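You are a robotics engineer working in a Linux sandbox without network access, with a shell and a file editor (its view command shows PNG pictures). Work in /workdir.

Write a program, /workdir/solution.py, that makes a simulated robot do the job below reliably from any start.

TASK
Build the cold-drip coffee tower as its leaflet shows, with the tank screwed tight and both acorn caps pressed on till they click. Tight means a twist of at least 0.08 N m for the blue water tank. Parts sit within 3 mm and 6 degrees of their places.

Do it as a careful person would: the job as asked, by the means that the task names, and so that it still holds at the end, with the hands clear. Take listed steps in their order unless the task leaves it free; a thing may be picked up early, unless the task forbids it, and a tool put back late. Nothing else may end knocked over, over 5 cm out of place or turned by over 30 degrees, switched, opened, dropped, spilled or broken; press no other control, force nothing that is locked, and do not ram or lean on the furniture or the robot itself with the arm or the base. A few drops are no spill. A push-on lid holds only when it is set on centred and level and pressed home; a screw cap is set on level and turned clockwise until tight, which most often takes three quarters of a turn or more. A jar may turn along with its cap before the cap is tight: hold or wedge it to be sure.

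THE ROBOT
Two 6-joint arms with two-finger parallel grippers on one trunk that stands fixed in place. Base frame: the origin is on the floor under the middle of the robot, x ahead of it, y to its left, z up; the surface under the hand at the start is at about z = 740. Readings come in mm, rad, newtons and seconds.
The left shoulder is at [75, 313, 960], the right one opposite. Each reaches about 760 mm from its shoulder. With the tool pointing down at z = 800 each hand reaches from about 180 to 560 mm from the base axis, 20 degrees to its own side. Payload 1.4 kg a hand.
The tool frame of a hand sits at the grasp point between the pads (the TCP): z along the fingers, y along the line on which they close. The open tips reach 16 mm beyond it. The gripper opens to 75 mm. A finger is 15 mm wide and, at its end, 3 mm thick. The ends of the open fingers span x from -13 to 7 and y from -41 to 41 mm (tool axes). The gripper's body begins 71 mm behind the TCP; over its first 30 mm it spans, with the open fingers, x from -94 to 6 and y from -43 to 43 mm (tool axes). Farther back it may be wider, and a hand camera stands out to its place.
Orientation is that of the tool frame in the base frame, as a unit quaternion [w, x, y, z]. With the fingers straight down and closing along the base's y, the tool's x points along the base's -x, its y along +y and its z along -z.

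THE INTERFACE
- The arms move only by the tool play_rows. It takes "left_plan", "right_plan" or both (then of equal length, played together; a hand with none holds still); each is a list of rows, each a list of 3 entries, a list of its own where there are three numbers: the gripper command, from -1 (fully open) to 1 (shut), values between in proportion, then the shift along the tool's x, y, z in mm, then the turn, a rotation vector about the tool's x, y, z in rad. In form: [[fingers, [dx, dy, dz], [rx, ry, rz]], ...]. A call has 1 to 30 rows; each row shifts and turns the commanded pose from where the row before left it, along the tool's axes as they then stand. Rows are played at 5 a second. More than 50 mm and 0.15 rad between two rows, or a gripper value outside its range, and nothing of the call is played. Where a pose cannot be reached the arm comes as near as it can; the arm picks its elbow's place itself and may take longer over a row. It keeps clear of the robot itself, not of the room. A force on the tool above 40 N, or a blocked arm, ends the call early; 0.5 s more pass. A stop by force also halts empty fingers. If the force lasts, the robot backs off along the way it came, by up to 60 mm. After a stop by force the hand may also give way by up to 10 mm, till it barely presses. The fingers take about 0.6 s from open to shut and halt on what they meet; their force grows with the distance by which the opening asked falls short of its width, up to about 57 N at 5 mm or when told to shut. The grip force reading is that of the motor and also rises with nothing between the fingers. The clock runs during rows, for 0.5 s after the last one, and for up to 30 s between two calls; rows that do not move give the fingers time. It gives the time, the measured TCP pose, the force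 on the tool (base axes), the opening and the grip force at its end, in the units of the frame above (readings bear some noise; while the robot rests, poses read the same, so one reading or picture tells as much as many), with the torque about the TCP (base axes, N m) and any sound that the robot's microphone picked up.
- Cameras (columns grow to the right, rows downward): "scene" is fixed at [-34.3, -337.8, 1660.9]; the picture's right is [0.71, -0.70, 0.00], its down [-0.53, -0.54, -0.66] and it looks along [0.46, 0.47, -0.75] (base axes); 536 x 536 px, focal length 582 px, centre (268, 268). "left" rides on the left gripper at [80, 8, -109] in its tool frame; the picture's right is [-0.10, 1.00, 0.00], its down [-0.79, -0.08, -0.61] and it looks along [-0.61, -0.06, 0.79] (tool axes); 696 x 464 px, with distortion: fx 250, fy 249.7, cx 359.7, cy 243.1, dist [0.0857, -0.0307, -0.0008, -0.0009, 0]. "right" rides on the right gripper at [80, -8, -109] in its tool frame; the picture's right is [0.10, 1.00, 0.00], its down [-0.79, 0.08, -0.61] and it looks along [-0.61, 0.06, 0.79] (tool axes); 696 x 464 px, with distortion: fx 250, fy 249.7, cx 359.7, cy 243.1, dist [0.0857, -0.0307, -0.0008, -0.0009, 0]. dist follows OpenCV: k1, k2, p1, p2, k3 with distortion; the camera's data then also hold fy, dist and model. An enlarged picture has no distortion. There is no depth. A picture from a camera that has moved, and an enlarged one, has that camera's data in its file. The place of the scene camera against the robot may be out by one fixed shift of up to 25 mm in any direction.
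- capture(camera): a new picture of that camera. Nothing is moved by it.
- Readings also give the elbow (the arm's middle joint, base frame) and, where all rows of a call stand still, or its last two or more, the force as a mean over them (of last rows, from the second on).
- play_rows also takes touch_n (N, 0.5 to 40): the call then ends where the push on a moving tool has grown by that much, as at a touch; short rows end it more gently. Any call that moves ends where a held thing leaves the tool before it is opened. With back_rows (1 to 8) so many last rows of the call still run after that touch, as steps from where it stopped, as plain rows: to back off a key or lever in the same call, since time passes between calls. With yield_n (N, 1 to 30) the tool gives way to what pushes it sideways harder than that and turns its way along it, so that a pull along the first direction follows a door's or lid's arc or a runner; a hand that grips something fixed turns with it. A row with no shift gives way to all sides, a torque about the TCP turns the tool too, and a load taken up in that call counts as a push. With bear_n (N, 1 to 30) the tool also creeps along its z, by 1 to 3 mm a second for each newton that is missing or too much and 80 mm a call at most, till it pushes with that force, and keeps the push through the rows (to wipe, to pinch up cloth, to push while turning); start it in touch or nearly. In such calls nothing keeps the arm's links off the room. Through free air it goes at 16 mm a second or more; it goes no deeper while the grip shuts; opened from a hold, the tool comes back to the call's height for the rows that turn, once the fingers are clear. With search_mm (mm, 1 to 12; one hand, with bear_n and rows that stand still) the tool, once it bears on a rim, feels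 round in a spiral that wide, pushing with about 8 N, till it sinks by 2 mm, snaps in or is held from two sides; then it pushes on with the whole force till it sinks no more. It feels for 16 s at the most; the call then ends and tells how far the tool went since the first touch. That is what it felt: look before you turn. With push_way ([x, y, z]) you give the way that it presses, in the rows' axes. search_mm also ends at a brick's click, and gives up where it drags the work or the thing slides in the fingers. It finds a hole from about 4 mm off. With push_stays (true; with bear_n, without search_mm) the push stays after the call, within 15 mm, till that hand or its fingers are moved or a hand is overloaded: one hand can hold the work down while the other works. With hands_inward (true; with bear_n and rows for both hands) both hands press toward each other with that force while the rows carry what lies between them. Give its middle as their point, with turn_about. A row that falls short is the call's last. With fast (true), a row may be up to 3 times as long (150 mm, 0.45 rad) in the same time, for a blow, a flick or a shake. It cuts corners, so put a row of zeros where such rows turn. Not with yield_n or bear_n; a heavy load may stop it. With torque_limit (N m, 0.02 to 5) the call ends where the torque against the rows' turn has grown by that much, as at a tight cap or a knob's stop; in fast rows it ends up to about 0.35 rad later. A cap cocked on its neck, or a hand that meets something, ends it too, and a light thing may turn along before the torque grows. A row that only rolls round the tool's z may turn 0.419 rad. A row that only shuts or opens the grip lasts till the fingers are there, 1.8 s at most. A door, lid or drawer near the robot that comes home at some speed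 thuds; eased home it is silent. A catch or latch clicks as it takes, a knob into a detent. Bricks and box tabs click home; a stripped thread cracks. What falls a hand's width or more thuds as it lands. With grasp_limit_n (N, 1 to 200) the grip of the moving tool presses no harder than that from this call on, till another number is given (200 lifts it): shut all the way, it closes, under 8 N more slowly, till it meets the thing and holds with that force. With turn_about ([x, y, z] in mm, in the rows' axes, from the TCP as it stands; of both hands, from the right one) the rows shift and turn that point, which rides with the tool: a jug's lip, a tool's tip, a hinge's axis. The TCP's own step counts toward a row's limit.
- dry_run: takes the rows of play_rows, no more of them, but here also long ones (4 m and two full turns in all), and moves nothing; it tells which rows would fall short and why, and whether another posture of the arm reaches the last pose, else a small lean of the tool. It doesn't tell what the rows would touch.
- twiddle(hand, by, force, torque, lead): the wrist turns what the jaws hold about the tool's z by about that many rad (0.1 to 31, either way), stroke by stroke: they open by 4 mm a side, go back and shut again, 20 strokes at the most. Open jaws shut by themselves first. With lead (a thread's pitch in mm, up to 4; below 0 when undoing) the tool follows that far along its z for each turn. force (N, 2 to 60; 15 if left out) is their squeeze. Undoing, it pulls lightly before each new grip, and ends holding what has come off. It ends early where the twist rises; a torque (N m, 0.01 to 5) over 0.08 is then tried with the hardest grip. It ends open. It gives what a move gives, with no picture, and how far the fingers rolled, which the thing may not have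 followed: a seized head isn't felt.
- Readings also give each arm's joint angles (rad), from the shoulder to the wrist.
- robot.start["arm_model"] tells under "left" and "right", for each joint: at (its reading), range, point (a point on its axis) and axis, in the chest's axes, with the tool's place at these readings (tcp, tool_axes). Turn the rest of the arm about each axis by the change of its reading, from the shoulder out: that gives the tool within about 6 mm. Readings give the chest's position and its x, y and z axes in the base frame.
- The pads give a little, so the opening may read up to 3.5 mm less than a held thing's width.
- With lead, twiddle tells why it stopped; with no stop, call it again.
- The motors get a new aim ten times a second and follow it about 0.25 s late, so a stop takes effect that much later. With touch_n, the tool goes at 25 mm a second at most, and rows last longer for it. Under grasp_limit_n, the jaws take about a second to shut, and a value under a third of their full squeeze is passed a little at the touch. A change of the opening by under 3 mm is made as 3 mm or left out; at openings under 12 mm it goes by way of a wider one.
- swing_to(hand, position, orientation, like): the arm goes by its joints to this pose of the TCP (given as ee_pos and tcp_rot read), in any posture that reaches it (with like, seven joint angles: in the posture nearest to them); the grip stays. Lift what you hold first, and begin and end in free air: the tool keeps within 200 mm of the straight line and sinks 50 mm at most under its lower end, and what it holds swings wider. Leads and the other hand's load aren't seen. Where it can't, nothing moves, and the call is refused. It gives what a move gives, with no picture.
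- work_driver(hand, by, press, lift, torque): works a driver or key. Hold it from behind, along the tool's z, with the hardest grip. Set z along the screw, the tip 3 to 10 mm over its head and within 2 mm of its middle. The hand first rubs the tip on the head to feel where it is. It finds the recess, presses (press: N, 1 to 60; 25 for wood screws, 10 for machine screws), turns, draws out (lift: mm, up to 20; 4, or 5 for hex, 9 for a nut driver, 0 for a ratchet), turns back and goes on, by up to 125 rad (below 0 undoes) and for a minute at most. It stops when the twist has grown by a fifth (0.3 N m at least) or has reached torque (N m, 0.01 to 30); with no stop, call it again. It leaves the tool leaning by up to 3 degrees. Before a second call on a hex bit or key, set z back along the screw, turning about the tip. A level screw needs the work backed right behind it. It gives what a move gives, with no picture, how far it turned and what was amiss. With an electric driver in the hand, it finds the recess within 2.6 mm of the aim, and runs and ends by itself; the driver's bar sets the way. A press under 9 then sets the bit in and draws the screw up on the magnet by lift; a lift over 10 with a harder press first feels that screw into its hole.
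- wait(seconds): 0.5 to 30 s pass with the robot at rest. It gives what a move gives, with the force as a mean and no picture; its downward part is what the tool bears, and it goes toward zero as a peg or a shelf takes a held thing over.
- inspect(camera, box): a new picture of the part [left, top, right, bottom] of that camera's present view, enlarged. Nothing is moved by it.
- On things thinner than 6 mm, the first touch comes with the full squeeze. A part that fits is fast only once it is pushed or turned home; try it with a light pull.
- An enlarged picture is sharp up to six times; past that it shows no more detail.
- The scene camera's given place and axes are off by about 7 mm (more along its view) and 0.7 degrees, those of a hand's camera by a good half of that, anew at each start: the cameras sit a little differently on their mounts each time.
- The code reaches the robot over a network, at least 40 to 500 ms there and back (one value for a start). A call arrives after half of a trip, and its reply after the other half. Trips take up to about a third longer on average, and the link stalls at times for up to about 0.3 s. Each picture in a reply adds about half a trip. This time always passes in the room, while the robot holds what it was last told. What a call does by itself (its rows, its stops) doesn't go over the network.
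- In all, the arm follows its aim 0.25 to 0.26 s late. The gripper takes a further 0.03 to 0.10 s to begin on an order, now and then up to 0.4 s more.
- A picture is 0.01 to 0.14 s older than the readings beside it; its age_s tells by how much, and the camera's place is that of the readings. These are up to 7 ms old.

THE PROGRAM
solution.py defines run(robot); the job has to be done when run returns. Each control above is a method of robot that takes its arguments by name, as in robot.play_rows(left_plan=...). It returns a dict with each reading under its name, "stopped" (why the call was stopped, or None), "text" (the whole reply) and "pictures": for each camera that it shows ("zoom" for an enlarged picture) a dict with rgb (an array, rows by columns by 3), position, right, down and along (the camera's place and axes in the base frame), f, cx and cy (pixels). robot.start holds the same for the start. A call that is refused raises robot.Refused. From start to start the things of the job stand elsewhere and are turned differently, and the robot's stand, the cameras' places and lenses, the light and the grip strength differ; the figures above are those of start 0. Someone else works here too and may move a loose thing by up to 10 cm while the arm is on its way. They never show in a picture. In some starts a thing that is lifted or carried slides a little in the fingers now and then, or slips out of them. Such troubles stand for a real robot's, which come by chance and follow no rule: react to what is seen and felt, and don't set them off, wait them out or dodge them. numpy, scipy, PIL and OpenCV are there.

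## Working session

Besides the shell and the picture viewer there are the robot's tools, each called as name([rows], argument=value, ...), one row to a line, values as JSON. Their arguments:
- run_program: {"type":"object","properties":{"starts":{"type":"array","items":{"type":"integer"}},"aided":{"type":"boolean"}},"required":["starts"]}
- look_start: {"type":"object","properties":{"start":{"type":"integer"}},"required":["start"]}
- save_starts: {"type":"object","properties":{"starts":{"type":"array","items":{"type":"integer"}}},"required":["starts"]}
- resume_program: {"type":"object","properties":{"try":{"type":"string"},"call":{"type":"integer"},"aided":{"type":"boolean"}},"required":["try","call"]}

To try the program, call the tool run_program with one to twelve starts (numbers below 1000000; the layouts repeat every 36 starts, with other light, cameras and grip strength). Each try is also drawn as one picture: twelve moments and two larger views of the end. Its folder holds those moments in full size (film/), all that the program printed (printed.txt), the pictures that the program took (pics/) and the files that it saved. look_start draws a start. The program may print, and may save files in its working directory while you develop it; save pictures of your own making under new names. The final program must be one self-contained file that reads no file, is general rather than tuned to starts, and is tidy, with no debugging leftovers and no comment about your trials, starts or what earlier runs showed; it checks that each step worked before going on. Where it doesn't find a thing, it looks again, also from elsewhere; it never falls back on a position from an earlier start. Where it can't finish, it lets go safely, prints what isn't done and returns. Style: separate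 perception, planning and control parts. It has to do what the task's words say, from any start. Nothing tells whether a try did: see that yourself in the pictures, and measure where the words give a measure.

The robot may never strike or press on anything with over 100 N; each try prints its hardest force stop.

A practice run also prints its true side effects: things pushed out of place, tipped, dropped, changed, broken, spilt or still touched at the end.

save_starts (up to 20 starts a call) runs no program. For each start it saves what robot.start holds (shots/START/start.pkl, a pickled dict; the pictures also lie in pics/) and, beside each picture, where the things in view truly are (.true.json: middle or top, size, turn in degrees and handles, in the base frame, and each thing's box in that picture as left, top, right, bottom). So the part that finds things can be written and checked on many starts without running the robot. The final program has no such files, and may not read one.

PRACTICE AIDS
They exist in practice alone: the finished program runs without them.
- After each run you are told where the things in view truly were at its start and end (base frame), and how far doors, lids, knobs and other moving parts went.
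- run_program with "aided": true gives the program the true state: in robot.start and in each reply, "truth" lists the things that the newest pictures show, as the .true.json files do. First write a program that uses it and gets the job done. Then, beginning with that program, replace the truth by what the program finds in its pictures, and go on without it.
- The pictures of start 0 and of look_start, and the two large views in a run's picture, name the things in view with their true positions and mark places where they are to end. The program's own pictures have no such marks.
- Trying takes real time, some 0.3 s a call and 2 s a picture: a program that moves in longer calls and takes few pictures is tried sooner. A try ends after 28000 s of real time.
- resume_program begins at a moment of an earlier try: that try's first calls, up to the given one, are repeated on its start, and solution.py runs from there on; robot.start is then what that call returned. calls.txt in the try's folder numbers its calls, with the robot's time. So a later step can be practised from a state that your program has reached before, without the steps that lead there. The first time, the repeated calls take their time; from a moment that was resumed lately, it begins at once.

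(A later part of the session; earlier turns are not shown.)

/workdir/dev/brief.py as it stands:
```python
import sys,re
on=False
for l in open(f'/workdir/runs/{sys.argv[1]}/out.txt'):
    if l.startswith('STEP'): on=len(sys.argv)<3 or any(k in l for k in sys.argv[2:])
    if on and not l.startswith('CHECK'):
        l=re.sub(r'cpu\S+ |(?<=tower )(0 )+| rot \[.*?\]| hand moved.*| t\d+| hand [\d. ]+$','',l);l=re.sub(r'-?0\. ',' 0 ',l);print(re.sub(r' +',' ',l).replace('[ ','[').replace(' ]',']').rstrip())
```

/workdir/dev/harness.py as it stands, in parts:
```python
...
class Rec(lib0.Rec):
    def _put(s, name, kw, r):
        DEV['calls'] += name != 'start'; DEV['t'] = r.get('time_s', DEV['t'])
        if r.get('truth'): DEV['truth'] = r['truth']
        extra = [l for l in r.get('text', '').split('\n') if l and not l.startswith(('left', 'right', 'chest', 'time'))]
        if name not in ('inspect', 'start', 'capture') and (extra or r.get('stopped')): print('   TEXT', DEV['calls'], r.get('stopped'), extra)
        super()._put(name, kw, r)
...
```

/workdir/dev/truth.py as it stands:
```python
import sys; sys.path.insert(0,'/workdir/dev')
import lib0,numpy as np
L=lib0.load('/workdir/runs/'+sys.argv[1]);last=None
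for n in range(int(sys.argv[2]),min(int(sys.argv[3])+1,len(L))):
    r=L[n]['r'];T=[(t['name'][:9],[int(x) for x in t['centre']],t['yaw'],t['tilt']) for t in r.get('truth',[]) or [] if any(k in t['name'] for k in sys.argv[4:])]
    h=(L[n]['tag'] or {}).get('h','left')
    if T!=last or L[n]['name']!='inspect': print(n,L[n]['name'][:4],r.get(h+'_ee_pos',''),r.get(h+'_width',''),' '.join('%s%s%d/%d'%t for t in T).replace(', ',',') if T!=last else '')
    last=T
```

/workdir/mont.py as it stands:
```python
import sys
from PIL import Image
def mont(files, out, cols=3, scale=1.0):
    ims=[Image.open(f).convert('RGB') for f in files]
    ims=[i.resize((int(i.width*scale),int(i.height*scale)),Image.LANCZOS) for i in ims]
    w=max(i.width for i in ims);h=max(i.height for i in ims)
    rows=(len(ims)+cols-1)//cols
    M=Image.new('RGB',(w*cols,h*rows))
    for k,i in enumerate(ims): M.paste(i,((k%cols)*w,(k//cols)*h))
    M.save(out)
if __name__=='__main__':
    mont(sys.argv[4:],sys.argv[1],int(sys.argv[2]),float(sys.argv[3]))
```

run_program(starts=[0,3,4,6,7,11,13,14,17,18], aided=true)

```text
start 0: the program ran to its end; ended at 1221 s after 987 calls; force stops 0; side effects: tower tank is still touched; picture: runs/016_start0/film.png
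truly, at the start (base frame, mm): tower base middle [523.0, 222.0, 753.0], turned -66.0 degrees; cork pad middle [420.0, 593.0, 756.0], turned -96.0 degrees; small carafe middle [368.0, 492.0, 770.0], turned -67.0 degrees; carafe funnel middle [342.0, 392.0, 750.0], turned -96.0 degrees; two-pin post middle [631.0, 4.0, 809.0], turned -111.0 degrees; two-pin post middle [609.0, -52.0, 809.0], turned -111.0 degrees; round-hole shelf middle [485.0, 425.0, 757.0], turned -89.0 degrees; brass collar middle [362.0, 315.0, 747.0], turned -90.0 degrees; amber brew cup middle [352.0, 217.0, 770.0], turned -115.0 degrees; stemmed filter middle [356.0, 146.0, 765.0], turned -86.0 degrees; drip dish middle [349.0, 64.0, 747.0], turned -58.0 degrees; socket post middle [587.0, -108.0, 798.0], turned -111.0 degrees; socket post middle [565.0, -164.0, 798.0], turned -111.0 degrees; square-hole shelf middle [578.0, 427.0, 757.0], turned -89.0 degrees; drip valve middle [459.0, 64.0, 772.0], turned -81.0 degrees; tank lid middle [383.0, -138.0, 752.0], turned -125.0 degrees
truly, at the end (base frame, mm): tower base middle [523.0, 222.0, 753.0], turned -66.0 degrees; cork pad middle [523.0, 221.0, 754.0], turned -137.0 degrees; small carafe middle [523.0, 222.0, 789.0], turned -108.0 degrees; carafe funnel middle [523.0, 222.0, 821.0], turned -126.0 degrees; two-pin post middle [496.0, 281.0, 813.0], turned -86.0 degrees; two-pin post middle [549.0, 164.0, 813.0], turned -95.0 degrees; round-hole shelf middle [522.0, 222.0, 855.0], turned 114.0 degrees; brass collar middle [523.0, 222.0, 860.0], turned -113.0 degrees; amber brew cup middle [523.0, 222.0, 874.0], turned -126.0 degrees; stemmed filter middle [524.0, 223.0, 873.0], turned -86.0 degrees; drip dish middle [523.0, 223.0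, 905.0], turned -44.0 degrees; socket post middle [495.0, 282.0, 913.0], turned -57.0 degrees; socket post middle [547.0, 165.0, 913.0], turned -101.0 degrees; square-hole shelf middle [519.0, 225.0, 952.0], turned -67.0 degrees; drip valve middle [519.0, 225.0, 969.0], turned -67.0 degrees; tank lid middle [383.0, -138.0, 752.0], turned -125.0 degrees

start 3: the program ran to its end; ended at 1472 s after 1086 calls; force stops 0; side effects: none; picture: runs/016_start3/film.png
truly, at the start (base frame, mm): tower base middle [563.0, 222.0, 753.0], turned -119.0 degrees; cork pad middle [386.0, 603.0, 756.0], turned -63.0 degrees; small carafe middle [374.0, 494.0, 770.0], turned -104.0 degrees; carafe funnel middle [383.0, 406.0, 750.0], turned -90.0 degrees; two-pin post middle [586.0, 18.0, 809.0], turned -62.0 degrees; two-pin post middle [614.0, -35.0, 809.0], turned -62.0 degrees; round-hole shelf middle [508.0, 527.0, 757.0], turned -114.0 degrees; brass collar middle [421.0, 326.0, 747.0], turned -104.0 degrees; amber brew cup middle [362.0, 208.0, 770.0], turned -75.0 degrees; stemmed filter middle [439.0, 139.0, 765.0], turned -107.0 degrees; drip dish middle [376.0, 35.0, 747.0], turned -83.0 degrees; socket post middle [642.0, -88.0, 798.0], turned -62.0 degrees; socket post middle [670.0, -141.0, 798.0], turned -62.0 degrees; square-hole shelf middle [593.0, 489.0, 757.0], turned -114.0 degrees; drip valve middle [461.0, 42.0, 772.0], turned -76.0 degrees; tank lid middle [367.0, -136.0, 752.0], turned -112.0 degrees
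truly, at the end (base frame, mm): tower base middle [563.0, 222.0, 753.0], turned -119.0 degrees; cork pad middle [564.0, 222.0, 754.0], turned -98.0 degrees; small carafe middle [562.0, 221.0, 789.0], turned -150.0 degrees; carafe funnel middle [562.0, 221.0, 821.0], turned -119.0 degrees; two-pin post middle [533.0, 166.0, 813.0], turned -42.0 degrees; round-hole shelf middle [564.0, 222.0, 855.0], turned -119.0 degrees; brass collar middle [564.0, 221.0, 860.0], turned -116.0 degrees; amber brew cup middle [564.0, 221.0, 874.0], turned -73.0 degrees; stemmed filter middle [566.0, 221.0, 873.0], turned -95.0 degrees; drip dish middle [565.0, 221.0, 905.0], turned -57.0 degrees; socket post middle [532.0, 166.0, 912.0], turned -22.0 degrees; square-hole shelf middle [563.0, 221.0, 951.0], turned -119.0 degrees; drip valve middle [563.0, 221.0, 948.0], turned -31.0 degrees; tank lid middle [563.0, 222.0, 1030.0], turned -64.0 degrees; acorn cap middle [594.0, 277.0, 966.0], turned -74.0 degrees; acorn cap middle [532.0, 165.0, 967.0], turned -43.0 degrees

start 4: the program ran to its end; ended at 1304 s after 1181 calls; force stops 0; side effects: tower tank is still touched; picture: runs/016_start4/film.png
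truly, at the start (base frame, mm): tower base middle [548.0, 220.0, 753.0], turned -74.0 degrees; cork pad middle [417.0, 631.0, 756.0], turned -73.0 degrees; small carafe middle [385.0, 510.0, 770.0], turned -91.0 degrees; carafe funnel middle [459.0, 420.0, 750.0], turned -58.0 degrees; two-pin post middle [751.0, 21.0, 809.0], turned -109.0 degrees; two-pin post middle [732.0, -36.0, 809.0], turned -109.0 degrees; round-hole shelf middle [547.0, 471.0, 757.0], turned -85.0 degrees; brass collar middle [406.0, 336.0, 747.0], turned -94.0 degrees; amber brew cup middle [422.0, 246.0, 770.0], turned -60.0 degrees; stemmed filter middle [388.0, 176.0, 765.0], turned -92.0 degrees; drip dish middle [438.0, 42.0, 747.0], turned -75.0 degrees; socket post middle [713.0, -93.0, 798.0], turned -109.0 degrees; socket post middle [693.0, -150.0, 798.0], turned -109.0 degrees; square-hole shelf middle [639.0, 479.0, 757.0], turned -85.0 degrees; drip valve middle [515.0, 30.0, 772.0], turned -88.0 degrees; tank lid middle [408.0, -87.0, 752.0], turned -128.0 degrees
truly, at the end (base frame, mm): tower base middle [548.0, 220.0, 753.0], turned -74.0 degrees; cork pad middle [549.0, 220.0, 754.0], turned -158.0 degrees; small carafe middle [549.0, 220.0, 789.0], turned -128.0 degrees; carafe funnel middle [550.0, 220.0, 821.0], turned -83.0 degrees; two-pin post middle [531.0, 281.0, 813.0], turned -84.0 degrees; two-pin post middle [566.0, 158.0, 813.0], turned -51.0 degrees; round-hole shelf middle [549.0, 219.0, 855.0], turned 106.0 degrees; brass collar middle [549.0, 219.0, 860.0], turned -107.0 degrees; amber brew cup middle [549.0, 218.0, 874.0], turned -64.0 degrees; stemmed filter middle [550.0, 218.0, 873.0], turned -84.0 degrees; drip dish middle [549.0, 218.0,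 905.0], turned -41.0 degrees; socket post middle [531.0, 281.0, 912.0], turned -65.0 degrees; socket post middle [566.0, 158.0, 912.0], turned -81.0 degrees; square-hole shelf middle [548.0, 220.0, 951.0], turned -74.0 degrees; drip valve middle [546.0, 220.0, 971.0], turned -74.0 degrees; tank lid middle [408.0, -87.0, 752.0], turned -128.0 degrees

start 6: the program ran to its end; ended at 343 s after 265 calls; force stops 0; side effects: none; picture: runs/016_start6/film.png
truly, at the start (base frame, mm): tower base middle [548.0, 207.0, 753.0], turned -61.0 degrees; cork pad middle [420.0, 632.0, 756.0], turned -70.0 degrees; small carafe middle [408.0, 483.0, 770.0], turned -111.0 degrees; carafe funnel middle [413.0, 402.0, 750.0], turned -69.0 degrees; two-pin post middle [661.0, -11.0, 809.0], turned -113.0 degrees; two-pin post middle [638.0, -66.0, 809.0], turned -113.0 degrees; round-hole shelf middle [508.0, 450.0, 757.0], turned -94.0 degrees; brass collar middle [366.0, 307.0, 747.0], turned -108.0 degrees; amber brew cup middle [416.0, 208.0, 770.0], turned -90.0 degrees; stemmed filter middle [409.0, 145.0, 765.0], turned -76.0 degrees; drip dish middle [330.0, 41.0, 747.0], turned -115.0 degrees; socket post middle [614.0, -121.0, 798.0], turned -113.0 degrees; socket post middle [591.0, -177.0, 798.0], turned -113.0 degrees; square-hole shelf middle [601.0, 444.0, 757.0], turned -94.0 degrees; drip valve middle [494.0, -19.0, 772.0], turned -94.0 degrees; tank lid middle [403.0, -206.0, 752.0], turned -103.0 degrees
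truly, at the end (base frame, mm): tower base middle [549.0, 206.0, 753.0], turned -61.0 degrees; cork pad middle [550.0, 207.0, 754.0], turned -168.0 degrees; small carafe middle [550.0, 206.0, 789.0], turned -152.0 degrees; carafe funnel middle [550.0, 207.0, 821.0], turned -96.0 degrees; two-pin post middle [504.0, 254.0, 820.0], turned -72.0 degrees; two-pin post middle [656.0, 31.0, 749.0], turned 82.0 degrees; round-hole shelf middle [508.0, 450.0, 757.0], turned -94.0 degrees; brass collar middle [366.0, 307.0, 747.0], turned -108.0 degrees; amber brew cup middle [416.0, 208.0, 770.0], turned -90.0 degrees; stemmed filter middle [409.0, 145.0, 765.0], turned -76.0 degrees; drip dish middle [330.0, 41.0, 747.0], turned -115.0 degrees; socket post middle [613.0, -121.0, 798.0], turned -112.0 degrees; socket post middle [590.0, -176.0, 798.0], turned -112.0 degrees; square-hole shelf middle [601.0, 444.0, 757.0], turned -94.0 degrees; drip valve middle [494.0, -19.0, 772.0], turned -94.0 degrees; tank lid middle [403.0, -206.0, 752.0], turned -103.0 degrees

start 7: the program ran to its end; ended at 464 s after 346 calls; force stops 0; side effects: none; picture: runs/016_start7/film.png
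truly, at the start (base frame, mm): tower base middle [497.0, 172.0, 753.0], turned -111.0 degrees; cork pad middle [337.0, 599.0, 756.0], turned -117.0 degrees; small carafe middle [374.0, 479.0, 770.0], turned -104.0 degrees; carafe funnel middle [451.0, 457.0, 750.0], turned -83.0 degrees; two-pin post middle [569.0, 23.0, 809.0], turned -87.0 degrees; two-pin post middle [572.0, -36.0, 809.0], turned -87.0 degrees; round-hole shelf middle [543.0, 473.0, 757.0], turned -104.0 degrees; brass collar middle [373.0, 334.0, 747.0], turned -101.0 degrees; amber brew cup middle [363.0, 198.0, 770.0], turned -92.0 degrees; stemmed filter middle [375.0, 135.0, 765.0], turned -90.0 degrees; drip dish middle [340.0, 54.0, 747.0], turned -111.0 degrees; socket post middle [575.0, -96.0, 798.0], turned -87.0 degrees; socket post middle [578.0, -156.0, 798.0], turned -87.0 degrees; square-hole shelf middle [633.0, 451.0, 757.0], turned -104.0 degrees; drip valve middle [481.0, 22.0, 772.0], turned -87.0 degrees; tank lid middle [382.0, -101.0, 752.0], turned -97.0 degrees
truly, at the end (base frame, mm): tower base middle [497.0, 172.0, 753.0], turned -111.0 degrees; cork pad middle [497.0, 172.0, 754.0], turned -155.0 degrees; small carafe middle [497.0, 172.0, 789.0], turned -154.0 degrees; carafe funnel middle [498.0, 172.0, 821.0], turned -121.0 degrees; two-pin post middle [520.0, 232.0, 813.0], turned -63.0 degrees; two-pin post middle [474.0, 112.0, 813.0], turned -82.0 degrees; round-hole shelf middle [498.0, 172.0, 855.0], turned -111.0 degrees; brass collar middle [370.0, 335.0, 747.0], turned -101.0 degrees; amber brew cup middle [363.0, 198.0, 770.0], turned -92.0 degrees; stemmed filter middle [375.0, 135.0, 765.0], turned -90.0 degrees; drip dish middle [340.0, 54.0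, 747.0], turned -111.0 degrees; socket post middle [574.0, -96.0, 798.0], turned -87.0 degrees; socket post middle [578.0, -156.0, 798.0], turned -87.0 degrees; square-hole shelf middle [633.0, 451.0, 757.0], turned -104.0 degrees; drip valve middle [481.0, 22.0, 772.0], turned -87.0 degrees; tank lid middle [382.0, -101.0, 752.0], turned -97.0 degrees

start 11: the program ran to its end; ended at 929 s after 645 calls; force stops 0; side effects: none; picture: runs/016_start11/film.png
truly, at the start (base frame, mm): tower base middle [489.0, 236.0, 753.0], turned -80.0 degrees; cork pad middle [335.0, 590.0, 756.0], turned -102.0 degrees; small carafe middle [411.0, 484.0, 770.0], turned -107.0 degrees; carafe funnel middle [447.0, 376.0, 750.0], turned -91.0 degrees; two-pin post middle [639.0, 146.0, 809.0], turned -93.0 degrees; two-pin post middle [636.0, 86.0, 809.0], turned -93.0 degrees; round-hole shelf middle [532.0, 468.0, 757.0], turned -100.0 degrees; brass collar middle [330.0, 331.0, 747.0], turned -103.0 degrees; amber brew cup middle [363.0, 213.0, 770.0], turned -105.0 degrees; stemmed filter middle [375.0, 134.0, 765.0], turned -86.0 degrees; drip dish middle [395.0, 37.0, 747.0], turned -99.0 degrees; socket post middle [633.0, 27.0, 798.0], turned -93.0 degrees; socket post middle [629.0, -33.0, 798.0], turned -93.0 degrees; square-hole shelf middle [624.0, 451.0, 757.0], turned -100.0 degrees; drip valve middle [487.0, 66.0, 772.0], turned -98.0 degrees; tank lid middle [421.0, -220.0, 752.0], turned -102.0 degrees
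truly, at the end (base frame, mm): tower base middle [489.0, 237.0, 753.0], turned -81.0 degrees; cork pad middle [489.0, 236.0, 754.0], turned -133.0 degrees; small carafe middle [488.0, 236.0, 789.0], turned -137.0 degrees; carafe funnel middle [488.0, 237.0, 821.0], turned -108.0 degrees; two-pin post middle [479.0, 299.0, 813.0], turned -45.0 degrees; two-pin post middle [500.0, 173.0, 813.0], turned -91.0 degrees; round-hole shelf middle [490.0, 236.0, 855.0], turned 99.0 degrees; brass collar middle [489.0, 235.0, 860.0], turned -140.0 degrees; amber brew cup middle [489.0, 236.0, 874.0], turned -99.0 degrees; stemmed filter middle [489.0, 237.0, 873.0], turned -77.0 degrees; drip dish middle [489.0, 236.0, 905.0], turned -72.0 degrees; socket post middle [479.0, 300.0, 912.0], turned -69.0 degrees; socket post middle [500.0, 173.0, 912.0], turned -80.0 degrees; square-hole shelf middle [625.0, 452.0, 757.0], turned -103.0 degrees; drip valve middle [487.0, 66.0, 772.0], turned -98.0 degrees; tank lid middle [421.0, -220.0, 752.0], turned -102.0 degrees

start 13: the program ran to its end; ended at 405 s after 275 calls; force stops 0; side effects: none; picture: runs/016_start13/film.png
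truly, at the start (base frame, mm): tower base middle [515.0, 208.0, 753.0], turned -127.0 degrees; cork pad middle [444.0, 622.0, 756.0], turned -126.0 degrees; small carafe middle [383.0, 512.0, 770.0], turned -107.0 degrees; carafe funnel middle [331.0, 383.0, 750.0], turned -109.0 degrees; two-pin post middle [690.0, 45.0, 809.0], turned -85.0 degrees; two-pin post middle [696.0, -15.0, 809.0], turned -85.0 degrees; round-hole shelf middle [500.0, 482.0, 757.0], turned -93.0 degrees; brass collar middle [354.0, 297.0, 747.0], turned -61.0 degrees; amber brew cup middle [336.0, 195.0, 770.0], turned -93.0 degrees; stemmed filter middle [375.0, 135.0, 765.0], turned -90.0 degrees; drip dish middle [356.0, 65.0, 747.0], turned -113.0 degrees; socket post middle [701.0, -74.0, 798.0], turned -85.0 degrees; socket post middle [707.0, -134.0, 798.0], turned -85.0 degrees; square-hole shelf middle [593.0, 476.0, 757.0], turned -93.0 degrees; drip valve middle [488.0, 2.0, 772.0], turned -89.0 degrees; tank lid middle [402.0, -197.0, 752.0], turned -101.0 degrees
truly, at the end (base frame, mm): tower base middle [516.0, 207.0, 753.0], turned -127.0 degrees; cork pad middle [516.0, 207.0, 754.0], turned -132.0 degrees; small carafe middle [516.0, 207.0, 789.0], turned -148.0 degrees; carafe funnel middle [516.0, 207.0, 821.0], turned -140.0 degrees; two-pin post middle [554.0, 258.0, 813.0], turned -60.0 degrees; two-pin post middle [567.0, 84.0, 749.0], turned -128.0 degrees; round-hole shelf middle [500.0, 482.0, 757.0], turned -93.0 degrees; brass collar middle [354.0, 297.0, 747.0], turned -61.0 degrees; amber brew cup middle [336.0, 195.0, 770.0], turned -93.0 degrees; stemmed filter middle [375.0, 135.0, 765.0], turned -90.0 degrees; drip dish middle [356.0, 65.0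, 747.0], turned -113.0 degrees; socket post middle [699.0, -74.0, 798.0], turned -83.0 degrees; socket post middle [705.0, -133.0, 798.0], turned -83.0 degrees; square-hole shelf middle [593.0, 476.0, 757.0], turned -93.0 degrees; drip valve middle [488.0, 2.0, 772.0], turned -89.0 degrees; tank lid middle [402.0, -197.0, 752.0], turned -101.0 degrees

start 14: the program ran to its end; ended at 350 s after 285 calls; force stops 0; side effects: none; picture: runs/016_start14/film.png
truly, at the start (base frame, mm): tower base middle [546.0, 242.0, 753.0], turned -119.0 degrees; cork pad middle [389.0, 606.0, 756.0], turned -113.0 degrees; small carafe middle [378.0, 509.0, 770.0], turned -104.0 degrees; carafe funnel middle [364.0, 405.0, 750.0], turned -113.0 degrees; two-pin post middle [729.0, 15.0, 809.0], turned -118.0 degrees; two-pin post middle [701.0, -38.0, 809.0], turned -118.0 degrees; round-hole shelf middle [543.0, 511.0, 757.0], turned -112.0 degrees; brass collar middle [388.0, 302.0, 747.0], turned -88.0 degrees; amber brew cup middle [346.0, 208.0, 770.0], turned -67.0 degrees; stemmed filter middle [393.0, 138.0, 765.0], turned -87.0 degrees; drip dish middle [333.0, 50.0, 747.0], turned -72.0 degrees; socket post middle [673.0, -92.0, 798.0], turned -118.0 degrees; socket post middle [645.0, -145.0, 798.0], turned -118.0 degrees; square-hole shelf middle [629.0, 476.0, 757.0], turned -112.0 degrees; drip valve middle [494.0, 58.0, 772.0], turned -81.0 degrees; tank lid middle [528.0, -168.0, 752.0], turned -130.0 degrees
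truly, at the end (base frame, mm): tower base middle [547.0, 243.0, 753.0], turned -117.0 degrees; cork pad middle [547.0, 244.0, 754.0], turned -133.0 degrees; small carafe middle [546.0, 244.0, 789.0], turned -152.0 degrees; carafe funnel middle [547.0, 245.0, 821.0], turned -152.0 degrees; two-pin post middle [451.0, 233.0, 764.0], turned -154.0 degrees; two-pin post middle [630.0, 386.0, 749.0], turned -90.0 degrees; round-hole shelf middle [543.0, 511.0, 757.0], turned -112.0 degrees; brass collar middle [388.0, 302.0, 747.0], turned -88.0 degrees; amber brew cup middle [346.0, 208.0, 770.0], turned -67.0 degrees; stemmed filter middle [393.0, 138.0, 765.0], turned -87.0 degrees; drip dish middle [333.0, 50.0, 747.0], turned -72.0 degrees; socket post middle [674.0, -88.0, 798.0], turned -117.0 degrees; socket post middle [647.0, -142.0, 798.0], turned -117.0 degrees; square-hole shelf middle [629.0, 478.0, 757.0], turned -112.0 degrees; drip valve middle [494.0, 58.0, 772.0], turned -81.0 degrees; tank lid middle [528.0, -168.0, 752.0], turned -130.0 degrees

start 17: the program ran to its end; ended at 1774 s after 1246 calls; force stops 0; side effects: tower tank is still touched; picture: runs/016_start17/film.png
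truly, at the start (base frame, mm): tower base middle [552.0, 209.0, 753.0], turned -73.0 degrees; cork pad middle [428.0, 612.0, 756.0], turned -80.0 degrees; small carafe middle [421.0, 496.0, 770.0], turned -73.0 degrees; carafe funnel middle [453.0, 409.0, 750.0], turned -67.0 degrees; two-pin post middle [671.0, 154.0, 809.0], turned -84.0 degrees; two-pin post middle [677.0, 94.0, 809.0], turned -84.0 degrees; round-hole shelf middle [602.0, 418.0, 757.0], turned -73.0 degrees; brass collar middle [428.0, 320.0, 747.0], turned -86.0 degrees; amber brew cup middle [428.0, 209.0, 770.0], turned -87.0 degrees; stemmed filter middle [412.0, 119.0, 765.0], turned -94.0 degrees; drip dish middle [427.0, 38.0, 747.0], turned -83.0 degrees; socket post middle [683.0, 34.0, 798.0], turned -84.0 degrees; socket post middle [690.0, -26.0, 798.0], turned -84.0 degrees; square-hole shelf middle [691.0, 445.0, 757.0], turned -73.0 degrees; drip valve middle [546.0, 40.0, 772.0], turned -109.0 degrees; tank lid middle [506.0, -183.0, 752.0], turned -53.0 degrees
truly, at the end (base frame, mm): tower base middle [550.0, 209.0, 753.0], turned -73.0 degrees; cork pad middle [551.0, 209.0, 754.0], turned -106.0 degrees; small carafe middle [550.0, 210.0, 789.0], turned -110.0 degrees; carafe funnel middle [550.0, 210.0, 821.0], turned -95.0 degrees; two-pin post middle [532.0, 270.0, 813.0], turned -61.0 degrees; two-pin post middle [570.0, 148.0, 813.0], turned -82.0 degrees; round-hole shelf middle [551.0, 209.0, 855.0], turned -72.0 degrees; brass collar middle [551.0, 209.0, 860.0], turned -87.0 degrees; amber brew cup middle [551.0, 209.0, 874.0], turned -87.0 degrees; stemmed filter middle [552.0, 209.0, 873.0], turned -84.0 degrees; drip dish middle [550.0, 209.0, 905.0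], turned -60.0 degrees; socket post middle [532.0, 270.0, 912.0], turned -71.0 degrees; socket post middle [570.0, 148.0, 912.0], turned -60.0 degrees; square-hole shelf middle [550.0, 209.0, 951.0], turned -73.0 degrees; drip valve middle [550.0, 209.0, 973.0], turned -73.0 degrees; tank lid middle [506.0, -183.0, 752.0], turned -53.0 degrees

start 18: the program ran to its end; ended at 820 s after 475 calls; force stops 0; side effects: none; picture: runs/016_start18/film.png
truly, at the start (base frame, mm): tower base middle [563.0, 202.0, 753.0], turned -118.0 degrees; cork pad middle [372.0, 606.0, 756.0], turned -123.0 degrees; small carafe middle [345.0, 517.0, 770.0], turned -95.0 degrees; carafe funnel middle [365.0, 393.0, 750.0], turned -83.0 degrees; two-pin post middle [621.0, 12.0, 809.0], turned -86.0 degrees; two-pin post middle [625.0, -48.0, 809.0], turned -86.0 degrees; round-hole shelf middle [493.0, 477.0, 757.0], turned -77.0 degrees; brass collar middle [412.0, 312.0, 747.0], turned -100.0 degrees; amber brew cup middle [370.0, 220.0, 770.0], turned -97.0 degrees; stemmed filter middle [414.0, 136.0, 765.0], turned -88.0 degrees; drip dish middle [383.0, 56.0, 747.0], turned -94.0 degrees; socket post middle [629.0, -108.0, 798.0], turned -86.0 degrees; socket post middle [633.0, -168.0, 798.0], turned -86.0 degrees; square-hole shelf middle [584.0, 498.0, 757.0], turned -77.0 degrees; drip valve middle [507.0, -16.0, 772.0], turned -106.0 degrees; tank lid middle [460.0, -222.0, 752.0], turned -89.0 degrees
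truly, at the end (base frame, mm): tower base middle [563.0, 202.0, 753.0], turned -118.0 degrees; cork pad middle [563.0, 202.0, 754.0], turned -157.0 degrees; small carafe middle [563.0, 202.0, 789.0], turned -141.0 degrees; carafe funnel middle [564.0, 202.0, 821.0], turned -106.0 degrees; two-pin post middle [533.0, 146.0, 813.0], turned -71.0 degrees; round-hole shelf middle [564.0, 202.0, 855.0], turned 62.0 degrees; brass collar middle [563.0, 202.0, 860.0], turned -111.0 degrees; amber brew cup middle [563.0, 202.0, 874.0], turned -96.0 degrees; stemmed filter middle [499.0, 92.0, 765.0], turned -89.0 degrees; drip dish middle [383.0, 56.0, 747.0], turned -94.0 degrees; socket post middle [629.0, -108.0, 798.0], turned -86.0 degrees; socket post middle [633.0, -168.0, 798.0], turned -86.0 degrees; square-hole shelf middle [584.0, 498.0, 757.0], turned -77.0 degrees; drip valve middle [507.0, -16.0, 772.0], turned -106.0 degrees; tank lid middle [460.0, -222.0, 752.0], turned -89.0 degrees; acorn cap middle [367.0, -7.0, 750.0], turned -110.0 degrees
```

```bash
cd /workdir; for d in runs/016_start*; do echo "== $(basename $d) $(grep STEP $d/out.txt | tail -1) $(tail -1 $d/out.txt | cut -d' ' -f3-)"; grep -E "FAIL|isn't|TEXT" $d/out.txt | grep -v "heard: snap" | sed -E "s/\('run', [0-9]+\), //; s/, [0-9]+\)//g; s/[(']//g" | cut -c1-210; done
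```

```text
== 016_start0 STEP ('tank', 0) call 987 t 1220.4 cpu 136 rss 229 08:29
FAIL Setback"the tank doesnt go in") [accomplish, build, insert]
== 016_start11 STEP ('square-hole shelf', 0) call 645 t 928.5 cpu 73 rss 221 08:03
the collar isnt where it should be
   TEXT 645 stopped in row 8 left hand): the held thing left the tool; the commanded pose is now the measured one [stopped in row 8 left hand): the held thing left the tool; the commanded pose is now the measur
FAIL Setbackthe left arm stopped: stopped in row 8 left hand): the held thing left the tool; the commanded pose is now the measured one) [accomplish, build, fetch, pick, slide, trace, follow, play]
== 016_start13 STEP ('two-pin post', -1) call 275 t 404.2 cpu 44 rss 221 07:50
FAIL Setback"the two-pin post isnt seen at the tower") [accomplish, build, let_go, look_at_tower]
== 016_start14 STEP ('two-pin post', -1) call 285 t 349.6 cpu 45 rss 222 07:50
FAIL Setback"the two-pin post isnt seen at the tower") [accomplish, build, let_go, look_at_tower]
== 016_start17 STEP ('tank', 0) call 1246 t 1772.6 cpu 152 rss 221 08:38
FAIL Setback"the tank doesnt go in") [accomplish, build, insert]
== 016_start18 STEP ('filter', 0) call 475 t 819.0 cpu 56 rss 228 07:59
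the filter isnt where it should be
FAIL Setbacknot found: filter) [accomplish, recover, seek]
== 016_start3 STEP ('lid', 0) call 1086 t 1471.2 cpu 113 rss 229 08:35
== 016_start4 STEP ('tank', 0) call 1181 t 1303.7 cpu 140 rss 221 08:31
FAIL Setback"the tank doesnt go in") [accomplish, build, insert]
== 016_start6 STEP ('two-pin post', -1) call 265 t 342.6 cpu 43 rss 227 07:48
FAIL Setback"the two-pin post isnt seen at the tower") [accomplish, build, let_go, look_at_tower]
== 016_start7 STEP ('collar', 0) call 346 t 463.5 cpu 48 rss 228 07:52
   TEXT 1 None [head pan, tilt: [0.356, 1.122]]
   TEXT 2 None [head pan, tilt: [0.356, 1.122]]
   TEXT 5 None [head pan, tilt: [0.356, 1.122]]
   TEXT 8 None [head pan, tilt: [0.356, 1.122]]
   TEXT 11 None [head pan, tilt: [0.356, 1.122]]
   TEXT 14 None [head pan, tilt: [0.356, 1.122]]
   TEXT 17 None [head pan, tilt: [0.356, 1.122]]
   TEXT 20 None [head pan, tilt: [0.356, 1.122]]
   TEXT 23 None [head pan, tilt: [0.356, 1.122]]
   TEXT 26 None [head pan, tilt: [0.356, 1.122]]
   TEXT 29 None [head pan, tilt: [0.356, 1.122]]
   TEXT 32 None [head pan, tilt: [0.356, 1.122]]
   TEXT 35 None [head pan, tilt: [0.356, 1.122]]
   TEXT 38 None [head pan, tilt: [0.356, 1.122]]
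   TEXT 41 None [head pan, tilt: [0.356, 1.122]]
   TEXT 44 None [head pan, tilt: [0.356, 1.122]]
   TEXT 47 None [head pan, tilt: [0.356, 1.122]]
   TEXT 50 None [head pan, tilt: [0.356, 1.122]]
   TEXT 53 None [head pan, tilt: [0.356, 1.122]]
   TEXT 56 None [head pan, tilt: [0.356, 1.122]]
   TEXT 59 None [head pan, tilt: [0.356, 1.122]]
   TEXT 62 None [head pan, tilt: [0.356, 1.122]]
   TEXT 63 None [head pan, tilt: [0.356, 1.122]]
   TEXT 65 None [head pan, tilt: [0.356, 1.122]]
   TEXT 66 None [head pan, tilt: [0.356, 1.122]]
   TEXT 67 None [head pan, tilt: [0.356, 1.122]]
   TEXT 68 None [head pan, tilt: [0.356, 1.122]]
   TEXT 69 None [head pan, tilt: [0.356, 1.122]]
   TEXT 70 None [head pan, tilt: [0.356, 1.122]]
   TEXT 71 None [head pan, tilt: [0.356, 1.122]]
   TEXT 72 None [head pan, tilt: [0.356, 1.122]]
   TEXT 74 None [head pan, tilt: [0.356, 1.122]]
   TEXT 75 None [head pan, tilt: [0.356, 1.122]]
   TEXT 78 None [head pan, tilt: [0.356, 1.122]]
   TEXT 79 None [head pan, tilt: [0.356, 1.122]]
   TEXT 80 None [head pan, tilt: [0.356, 1.122]]
   TEXT 83 None [head pan, tilt: [0.356, 1.122]]
   TEXT 84 None [head pan, tilt: [0.356, 1.122]]
   TEXT 85 None [head pan, tilt: [0.356, 1.122]]
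   TEXT 86 None [head pan, tilt: [0.356, 1.122]]
   TEXT 87 None [head pan, tilt: [0.356, 1.122]]
   TEXT 88 None [head pan, tilt: [0.356, 1.122]]
   TEXT 89 None [head pan, tilt: [0.356, 1.122]]
   TEXT 90 None [head pan, tilt: [0.356, 1.122]]
   TEXT 91 None [head pan, tilt: [0.356, 1.122]]
   TEXT 92 None [head pan, tilt: [0.356, 1.122]]
   TEXT 95 None [head pan, tilt: [0.356, 1.122]]
   TEXT 96 None [head pan, tilt: [0.356, 1.122]]
   TEXT 97 None [head pan, tilt: [0.356, 1.122]]
   TEXT 100 None [head pan, tilt: [0.356, 1.122]]
   TEXT 101 None [head pan, tilt: [0.356, 1.122]]
   TEXT 103 None [head pan, tilt: [0.356, 1.122]]
   TEXT 104 None [head pan, tilt: [0.356, 1.122]]
   TEXT 105 None [head pan, tilt: [0.356, 1.122]]
   TEXT 106 None [head pan, tilt: [0.356, 1.122]]
   TEXT 107 None [head pan, tilt: [0.356, 1.122]]
   TEXT 108 None [head pan, tilt: [0.356, 1.122]]
   TEXT 109 None [head pan, tilt: [0.356, 1.122]]
   TEXT 110 None [head pan, tilt: [0.356, 1.122]]
   TEXT 111 None [head pan, tilt: [0.356, 1.122]]
   TEXT 112 None [head pan, tilt: [0.356, 1.122]]
   TEXT 114 None [head pan, tilt: [0.356, 1.122]]
   TEXT 115 None [head pan, tilt: [0.356, 1.122]]
   TEXT 118 None [head pan, tilt: [0.356, 1.122]]
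   TEXT 119 None [head pan, tilt: [0.356, 1.122]]
   TEXT 122 None [head pan, tilt: [0.356, 1.122]]
   TEXT 123 None [head pan, tilt: [0.356, 1.122]]
   TEXT 124 None [head pan, tilt: [0.356, 1.122]]
   TEXT 127 None [head pan, tilt: [0.356, 1.122]]
   TEXT 128 None [head pan, tilt: [0.356, 1.122]]
   TEXT 129 None [head pan, tilt: [0.356, 1.122]]
   TEXT 130 None [head pan, tilt: [0.356, 1.122]]
   TEXT 131 None [head pan, tilt: [0.356, 1.122]]
   TEXT 132 None [head pan, tilt: [0.356, 1.122]]
   TEXT 135 None [head pan, tilt: [0.356, 1.122]]
   TEXT 136 None [head pan, tilt: [0.356, 1.122]]
   TEXT 137 None [head pan, tilt: [0.356, 1.122]]
   TEXT 140 None [head pan, tilt: [0.356, 1.122]]
   TEXT 141 None [head pan, tilt: [0.356, 1.122]]
   TEXT 142 None [head pan, tilt: [0.356, 1.122]]
   TEXT 145 None [head pan, tilt: [0.356, 1.122]]
   TEXT 146 None [head pan, tilt: [0.356, 1.122]]
   TEXT 148 None [head pan, tilt: [0.356, 1.122]]
   TEXT 149 None [head pan, tilt: [0.356, 1.122]]
   TEXT 150 None [head pan, tilt: [0.356, 1.122]]
   TEXT 151 None [head pan, tilt: [0.356, 1.122]]
   TEXT 152 None [head pan, tilt: [0.356, 1.122]]
   TEXT 153 None [head pan, tilt: [0.356, 1.122]]
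   TEXT 154 None [head pan, tilt: [0.356, 1.122]]
   TEXT 155 None [head pan, tilt: [0.356, 1.122]]
   TEXT 156 None [head pan, tilt: [0.356, 1.122]]
   TEXT 157 None [head pan, tilt: [0.356, 1.122]]
   TEXT 159 None [head pan, tilt: [0.356, 1.122]]
   TEXT 160 None [head pan, tilt: [0.356, 1.122]]
   TEXT 163 None [head pan, tilt: [0.356, 1.122]]
   TEXT 164 None [head pan, tilt: [0.356, 1.122]]
   TEXT 165 None [head pan, tilt: [0.356, 1.122]]
   TEXT 168 None [head pan, tilt: [0.356, 1.122]]
   TEXT 169 None [head pan, tilt: [0.356, 1.122]]
   TEXT 170 None [head pan, tilt: [0.356, 1.122]]
   TEXT 171 None [head pan, tilt: [0.356, 1.122]]
   TEXT 172 None [head pan, tilt: [0.356, 1.122]]
   TEXT 175 None [head pan, tilt: [0.356, 1.122]]
   TEXT 176 None [head pan, tilt: [0.356, 1.122]]
   TEXT 177 None [head pan, tilt: [0.356, 1.122]]
   TEXT 180 None [head pan, tilt: [0.356, 1.122]]
   TEXT 181 None [head pan, tilt: [0.356, 1.122]]
   TEXT 182 None [head pan, tilt: [0.356, 1.122]]
   TEXT 185 None [head pan, tilt: [0.356, 1.122]]
   TEXT 186 None [head pan, tilt: [0.356, 1.122]]
   TEXT 188 None [head pan, tilt: [0.356, 1.122]]
   TEXT 189 None [head pan, tilt: [0.356, 1.122]]
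   TEXT 190 None [head pan, tilt: [0.356, 1.122]]
   TEXT 191 None [head pan, tilt: [0.356, 1.122]]
   TEXT 192 None [head pan, tilt: [0.356, 1.122]]
   TEXT 193 None [head pan, tilt: [0.356, 1.122]]
   TEXT 194 None [head pan, tilt: [0.356, 1.122]]
   TEXT 195 None [head pan, tilt: [0.356, 1.122]]
   TEXT 196 None [head pan, tilt: [0.356, 1.122]]
   TEXT 197 None [head pan, tilt: [0.356, 1.122]]
   TEXT 198 None [head pan, tilt: [0.356, 1.122]]
   TEXT 199 None [head pan, tilt: [0.356, 1.122]]
   TEXT 200 None [head pan, tilt: [0.356, 1.122]]
   TEXT 201 None [head pan, tilt: [0.356, 1.122]]
   TEXT 202 None [head pan, tilt: [0.356, 1.122]]
   TEXT 204 None [head pan, tilt: [0.356, 1.122]]
   TEXT 205 None [head pan, tilt: [0.356, 1.122]]
   TEXT 208 None [head pan, tilt: [0.356, 1.122]]
   TEXT 209 None [head pan, tilt: [0.356, 1.122]]
   TEXT 210 None [head pan, tilt: [0.356, 1.122]]
   TEXT 213 None [head pan, tilt: [0.356, 1.122]]
   TEXT 214 None [head pan, tilt: [0.356, 1.122]]
   TEXT 215 None [head pan, tilt: [0.356, 1.122]]
   TEXT 216 None [head pan, tilt: [0.356, 1.122]]
   TEXT 217 None [head pan, tilt: [0.356, 1.122]]
   TEXT 218 None [head pan, tilt: [0.356, 1.122]]
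   TEXT 219 None [head pan, tilt: [0.356, 1.122]]
   TEXT 220 None [head pan, tilt: [0.356, 1.122]]
   TEXT 223 None [head pan, tilt: [0.356, 1.122]]
   TEXT 226 None [head pan, tilt: [0.356, 1.122]]
   TEXT 227 None [head pan, tilt: [0.356, 1.122]]
   TEXT 228 None [head pan, tilt: [0.356, 1.122]]
   TEXT 231 None [head pan, tilt: [0.356, 1.122]]
   TEXT 232 None [head pan, tilt: [0.356, 1.122]]
   TEXT 235 None [head pan, tilt: [0.356, 1.122]]
   TEXT 236 None [head pan, tilt: [0.356, 1.122]]
   TEXT 237 None [head pan, tilt: [0.356, 1.122]]
   TEXT 240 None [head pan, tilt: [0.356, 1.122]]
   TEXT 241 None [head pan, tilt: [0.356, 1.122]]
   TEXT 242 None [head pan, tilt: [0.356, 1.122]]
   TEXT 243 None [head pan, tilt: [0.356, 1.122]]
   TEXT 244 None [head pan, tilt: [0.356, 1.122]]
   TEXT 245 None [head pan, tilt: [0.356, 1.122]]
   TEXT 246 None [head pan, tilt: [0.356, 1.122]]
   TEXT 247 None [head pan, tilt: [0.356, 1.122]]
   TEXT 250 None [head pan, tilt: [0.356, 1.122]]
   TEXT 251 None [head pan, tilt: [0.356, 1.122]]
   TEXT 252 None [head pan, tilt: [0.356, 1.122]]
   TEXT 255 None [head pan, tilt: [0.356, 1.122]]
   TEXT 256 None [head pan, tilt: [0.356, 1.122]]
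   TEXT 258 None [head pan, tilt: [0.356, 1.122]]
   TEXT 259 None [head pan, tilt: [0.356, 1.122]]
   TEXT 260 None [head pan, tilt: [0.356, 1.122]]
   TEXT 261 None [head pan, tilt: [0.356, 1.122]]
   TEXT 263 None [head pan, tilt: [0.356, 1.122]]
   TEXT 264 None [head pan, tilt: [0.356, 1.122]]
   TEXT 267 None [head pan, tilt: [0.356, 1.122]]
   TEXT 268 None [head pan, tilt: [0.356, 1.122]]
   TEXT 269 None [head pan, tilt: [0.356, 1.122]]
   TEXT 272 None [head pan, tilt: [0.356, 1.122]]
   TEXT 273 None [head pan, tilt: [0.356, 1.122]]
   TEXT 274 None [head pan, tilt: [0.356, 1.122]]
   TEXT 275 None [head pan, tilt: [0.356, 1.122]]
   TEXT 276 None [head pan, tilt: [0.356, 1.122]]
   TEXT 277 None [head pan, tilt: [0.356, 1.122]]
   TEXT 280 None [head pan, tilt: [0.356, 1.122]]
   TEXT 281 None [head pan, tilt: [0.356, 1.122]]
   TEXT 282 None [head pan, tilt: [0.356, 1.122]]
   TEXT 283 None [head pan, tilt: [0.356, 1.122]]
   TEXT 284 None [head pan, tilt: [0.356, 1.122]]
   TEXT 285 None [head pan, tilt: [0.356, 1.122]]
   TEXT 286 None [head pan, tilt: [0.356, 1.122]]
   TEXT 289 None [head pan, tilt: [0.356, 1.122]]
   TEXT 290 None [head pan, tilt: [0.356, 1.122]]
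   TEXT 291 None [head pan, tilt: [0.356, 1.122]]
   TEXT 294 None [head pan, tilt: [0.356, 1.122]]
   TEXT 295 None [head pan, tilt: [0.356, 1.122]]
   TEXT 297 None [head pan, tilt: [0.356, 1.122]]
   TEXT 298 None [head pan, tilt: [0.356, 1.122]]
   TEXT 299 None [head pan, tilt: [0.356, 1.122]]
   TEXT 300 None [head pan, tilt: [0.356, 1.122]]
   TEXT 301 None [head pan, tilt: [0.356, 1.122]]
   TEXT 302 None [head pan, tilt: [0.356, 1.122]]
   TEXT 303 None [head pan, tilt: [0.356, 1.122]]
   TEXT 304 None [head pan, tilt: [0.356, 1.122]]
   TEXT 306 None [head pan, tilt: [0.356, 1.122]]
   TEXT 307 None [head pan, tilt: [0.356, 1.122]]
   TEXT 310 None [head pan, tilt: [0.356, 1.122]]
   TEXT 311 None [head pan, tilt: [0.356, 1.122]]
   TEXT 312 None [head pan, tilt: [0.356, 1.122]]
   TEXT 315 None [head pan, tilt: [0.356, 1.122]]
   TEXT 316 None [head pan, tilt: [0.356, 1.122]]
   TEXT 317 None [head pan, tilt: [0.356, 1.122]]
   TEXT 318 None [head pan, tilt: [0.356, 1.122]]
   TEXT 319 None [head pan, tilt: [0.356, 1.122]]
   TEXT 322 None [head pan, tilt: [0.356, 1.122]]
   TEXT 323 None [head pan, tilt: [0.356, 1.122]]
   TEXT 324 None [head pan, tilt: [0.356, 1.122]]
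   TEXT 325 None [head pan, tilt: [0.356, 1.122]]
   TEXT 326 None [head pan, tilt: [0.356, 1.122]]
   TEXT 327 None [head pan, tilt: [0.356, 1.122]]
   TEXT 328 None [head pan, tilt: [0.356, 1.122]]
   TEXT 329 None [head pan, tilt: [0.356, 1.122]]
   TEXT 330 None [head pan, tilt: [0.356, 1.122]]
   TEXT 331 None [head pan, tilt: [0.356, 1.122]]
   TEXT 332 None [head pan, tilt: [0.356, 1.122]]
   TEXT 335 None [head pan, tilt: [0.356, 1.122]]
   TEXT 336 None [head pan, tilt: [0.356, 1.122]]
   TEXT 337 None [head pan, tilt: [0.356, 1.122]]
   TEXT 340 None [head pan, tilt: [0.356, 1.122]]
   TEXT 341 None [head pan, tilt: [0.356, 1.122]]
   TEXT 343 None [head pan, tilt: [0.356, 1.122]]
   TEXT 344 None [head pan, tilt: [0.356, 1.122]]
   TEXT 345 None [head pan, tilt: [0.356, 1.122]]
FAIL Setback"the collar isnt seen in the hand") [accomplish, build, fetch, pick, check_held]
```

```bash
cd /workdir && sed -i "s/'chest', 'time'))/'chest', 'time', 'head'))/" dev/harness.py; sed -i "s/if on and not l.startswith('CHECK'):/if on and not l.startswith('CHECK') and 'head pan' not in l:/" dev/brief.py; python3 dev/brief.py 016_start6 "two-pin" | sed -E 's/(lower [0-9]+ \w+) .* (\S+)$/\1 \2/; s/moved //' | tail -22; python3 dev/truth.py 016_start6 225 265 two-pin | grep two- | tail -12
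```

```text
 look 27 c195 two-pin sup 0.69 [-2. 0.1 0.1 0.1 1.1 0] tower 85 74 79 off seat [-0.4 -0.2 7.4] tilt 1.9
 lower 7 False 3.3,-0.9,1.5
 look 28 c204 two-pin sup 0.76 [-4. 1. -0.2 0.2 2.5 0.1] tower 85 75 88 off seat [-0.4 -0.4 0.8] tilt 3.6
 shut left 17.5 tilt 55 head -2
 look 29 c209 two-pin sup 0.75 [0.2 -1.2 0 0.1 0.1 0] tower 86 74 90 off seat [-0.1 -0.4 0.2] tilt 0.1
STEP ('two-pin post', -1)
 look 30 c212 two-pin sup 0.74 [0.2 -1.1 -0.1 0 0 0]
 steer 15 False [-0.9 0.6 -1.8]
 shut left 17.0 tilt 55 head -41
 look 31 c230 two-pin sup 0.76 [-2.7 0 0.2 1.1 1.9 0]
 look 32 c234 two-pin sup 0.68 [1.5 -1.3 0.2 -1.6 -2.2 -0.1] tower 84 68 87 62 off seat [-3.2 0.4 25.4] tilt 1.2
 lower 1 True -2.5,-0.5,-0.4
 look 33 c238 two-pin sup 0.69 [1. 2.3 0.5 0.1 0.1 0.3] tower 80 69 89 67 off seat [-1.6 2.5 21.2] tilt 0.9
 lower 4 True -0.5,0.4,0.2
 look 34 c244 two-pin sup 0.67 [0 -0.4 0.1 -0.1 0.1 0.1] tower 82 71 89 64 off seat [-0.7 0.1 17.4] tilt 1.1
 lower 4 True 0.2,-0.0,-0.9
 look 35 c250 two-pin sup 0.75 [-0.3 0.1 0.1 0.2 0.3 0] tower 86 71 89 66 off seat [0 -0.1 8.2] tilt 1.6
 lower 8 False 1.6,-1.0,1.4
 look 36 c260 two-pin sup 0.79 [-2. 1.5 -0.4 0.6 1.1 0.1] tower 88 73 84 68 off seat [0 0.3 0.4] tilt 2.6
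 shut left 17.5 tilt 54 head -37
 look 37 c265 two-pin sup 0.11 [2.5 1.7 -0.5 -1. 0.8 0.2] tower 83 61 72 18 off seat [1.5 1.4 -0.4] tilt 1.3
FAIL Setback("the two-pin post isn't seen at the tower") [('run', 1961), ('accomplish', 1858), ('build', 1841), ('let_go', 1776), ('look_at_tower', 1641)]
240 play [572.2, 155.7, 849.9] 17.0 two-pin p[517,263,813]-84/0 two-pin p[578,152,830]-109/1
242 play [573.8, 154.0, 849.6] 17.0 two-pin p[517,263,813]-84/0 two-pin p[580,150,830]-109/1
245 play [573.7, 154.1, 847.1] 17.0 two-pin p[517,263,813]-84/0 two-pin p[580,150,828]-109/2
246 play [574.1, 153.9, 844.9] 17.0 two-pin p[517,263,813]-84/0 two-pin p[580,150,825]-109/2
247 play [574.7, 154.0, 842.7] 17.0 two-pin p[517,263,813]-84/0 two-pin p[581,150,823]-109/2
248 play [574.8, 153.6, 840.4] 17.0 two-pin p[517,263,813]-84/0 two-pin p[581,150,821]-109/2
251 play [575.0, 153.4, 837.7] 17.0 two-pin p[517,263,813]-84/0 two-pin p[581,150,818]-109/2
252 play [574.8, 153.3, 836.7] 17.0 two-pin p[517,263,813]-84/0 two-pin p[581,150,817]-109/2
253 play [575.1, 153.3, 832.9] 17.0 two-pin p[517,263,813]-84/0 two-pin p[581,150,813]-109/2
257 play [576.2, 152.6, 832.4] 17.0 two-pin p[517,263,813]-84/0 two-pin p[582,149,813]-110/3
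262 play [577.0, 152.1, 833.0] 31.5 two-pin p[512,267,817]-95/8 two-pin p[582,152,813]-107/4
263 play [544.1, 179.9, 866.0] 31.5 two-pin p[504,254,820]-72/17 two-pin p[656,31,749]82/90
```

```bash
cd /workdir && for s in 13 14; do python3 dev/brief.py 016_start$s "post', -1" | grep shut; done; python3 dev/truth.py 016_start13 262 275 two-pin | grep two- | tail -4;python3 dev/truth.py 016_start14 240 285 two-pin | grep two- | tail -4; python3 mont.py tmp/m.png 1 0.8 runs/016_start6/L/036.jpg runs/016_start6/L/037.jpg
```

```text
 shut left 16.9 tilt 65 head -25
 shut left 17.4 tilt 64 head -44
 shut left 16.9 tilt 70 head -34
 shut left 17.5 tilt 70 head -34
266 play [473.1, 161.9, 821.5] 16.8 two-pin p[554,259,813]-82/0 two-pin p[479,155,813]-103/3
267 play [473.6, 161.6, 821.4] 16.8 two-pin p[554,259,813]-82/0 two-pin p[479,155,813]-103/4
272 play [473.8, 161.9, 821.6] 32.4 two-pin p[554,259,813]-60/1 two-pin p[530,114,814]-93/63
273 play [440.2, 196.4, 848.6] 32.4 two-pin p[554,258,813]-60/0 two-pin p[567,84,749]-128/90
278 play [515.6, 188.6, 821.7] 16.9 two-pin p[517,184,813]-113/3 two-pin p[575,299,813]-84/0
281 play [516.1, 188.1, 821.8] 17.5 two-pin p[517,184,813]-113/4 two-pin p[575,299,813]-84/0
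282 play [513.8, 188.6, 814.4] 32.4 two-pin p[494,206,824]-59/25 two-pin p[575,296,813]-88/4
283 play [473.0, 217.9, 837.0] 32.4 two-pin p[451,233,764]-154/109 two-pin p[630,386,749]-90/90
```

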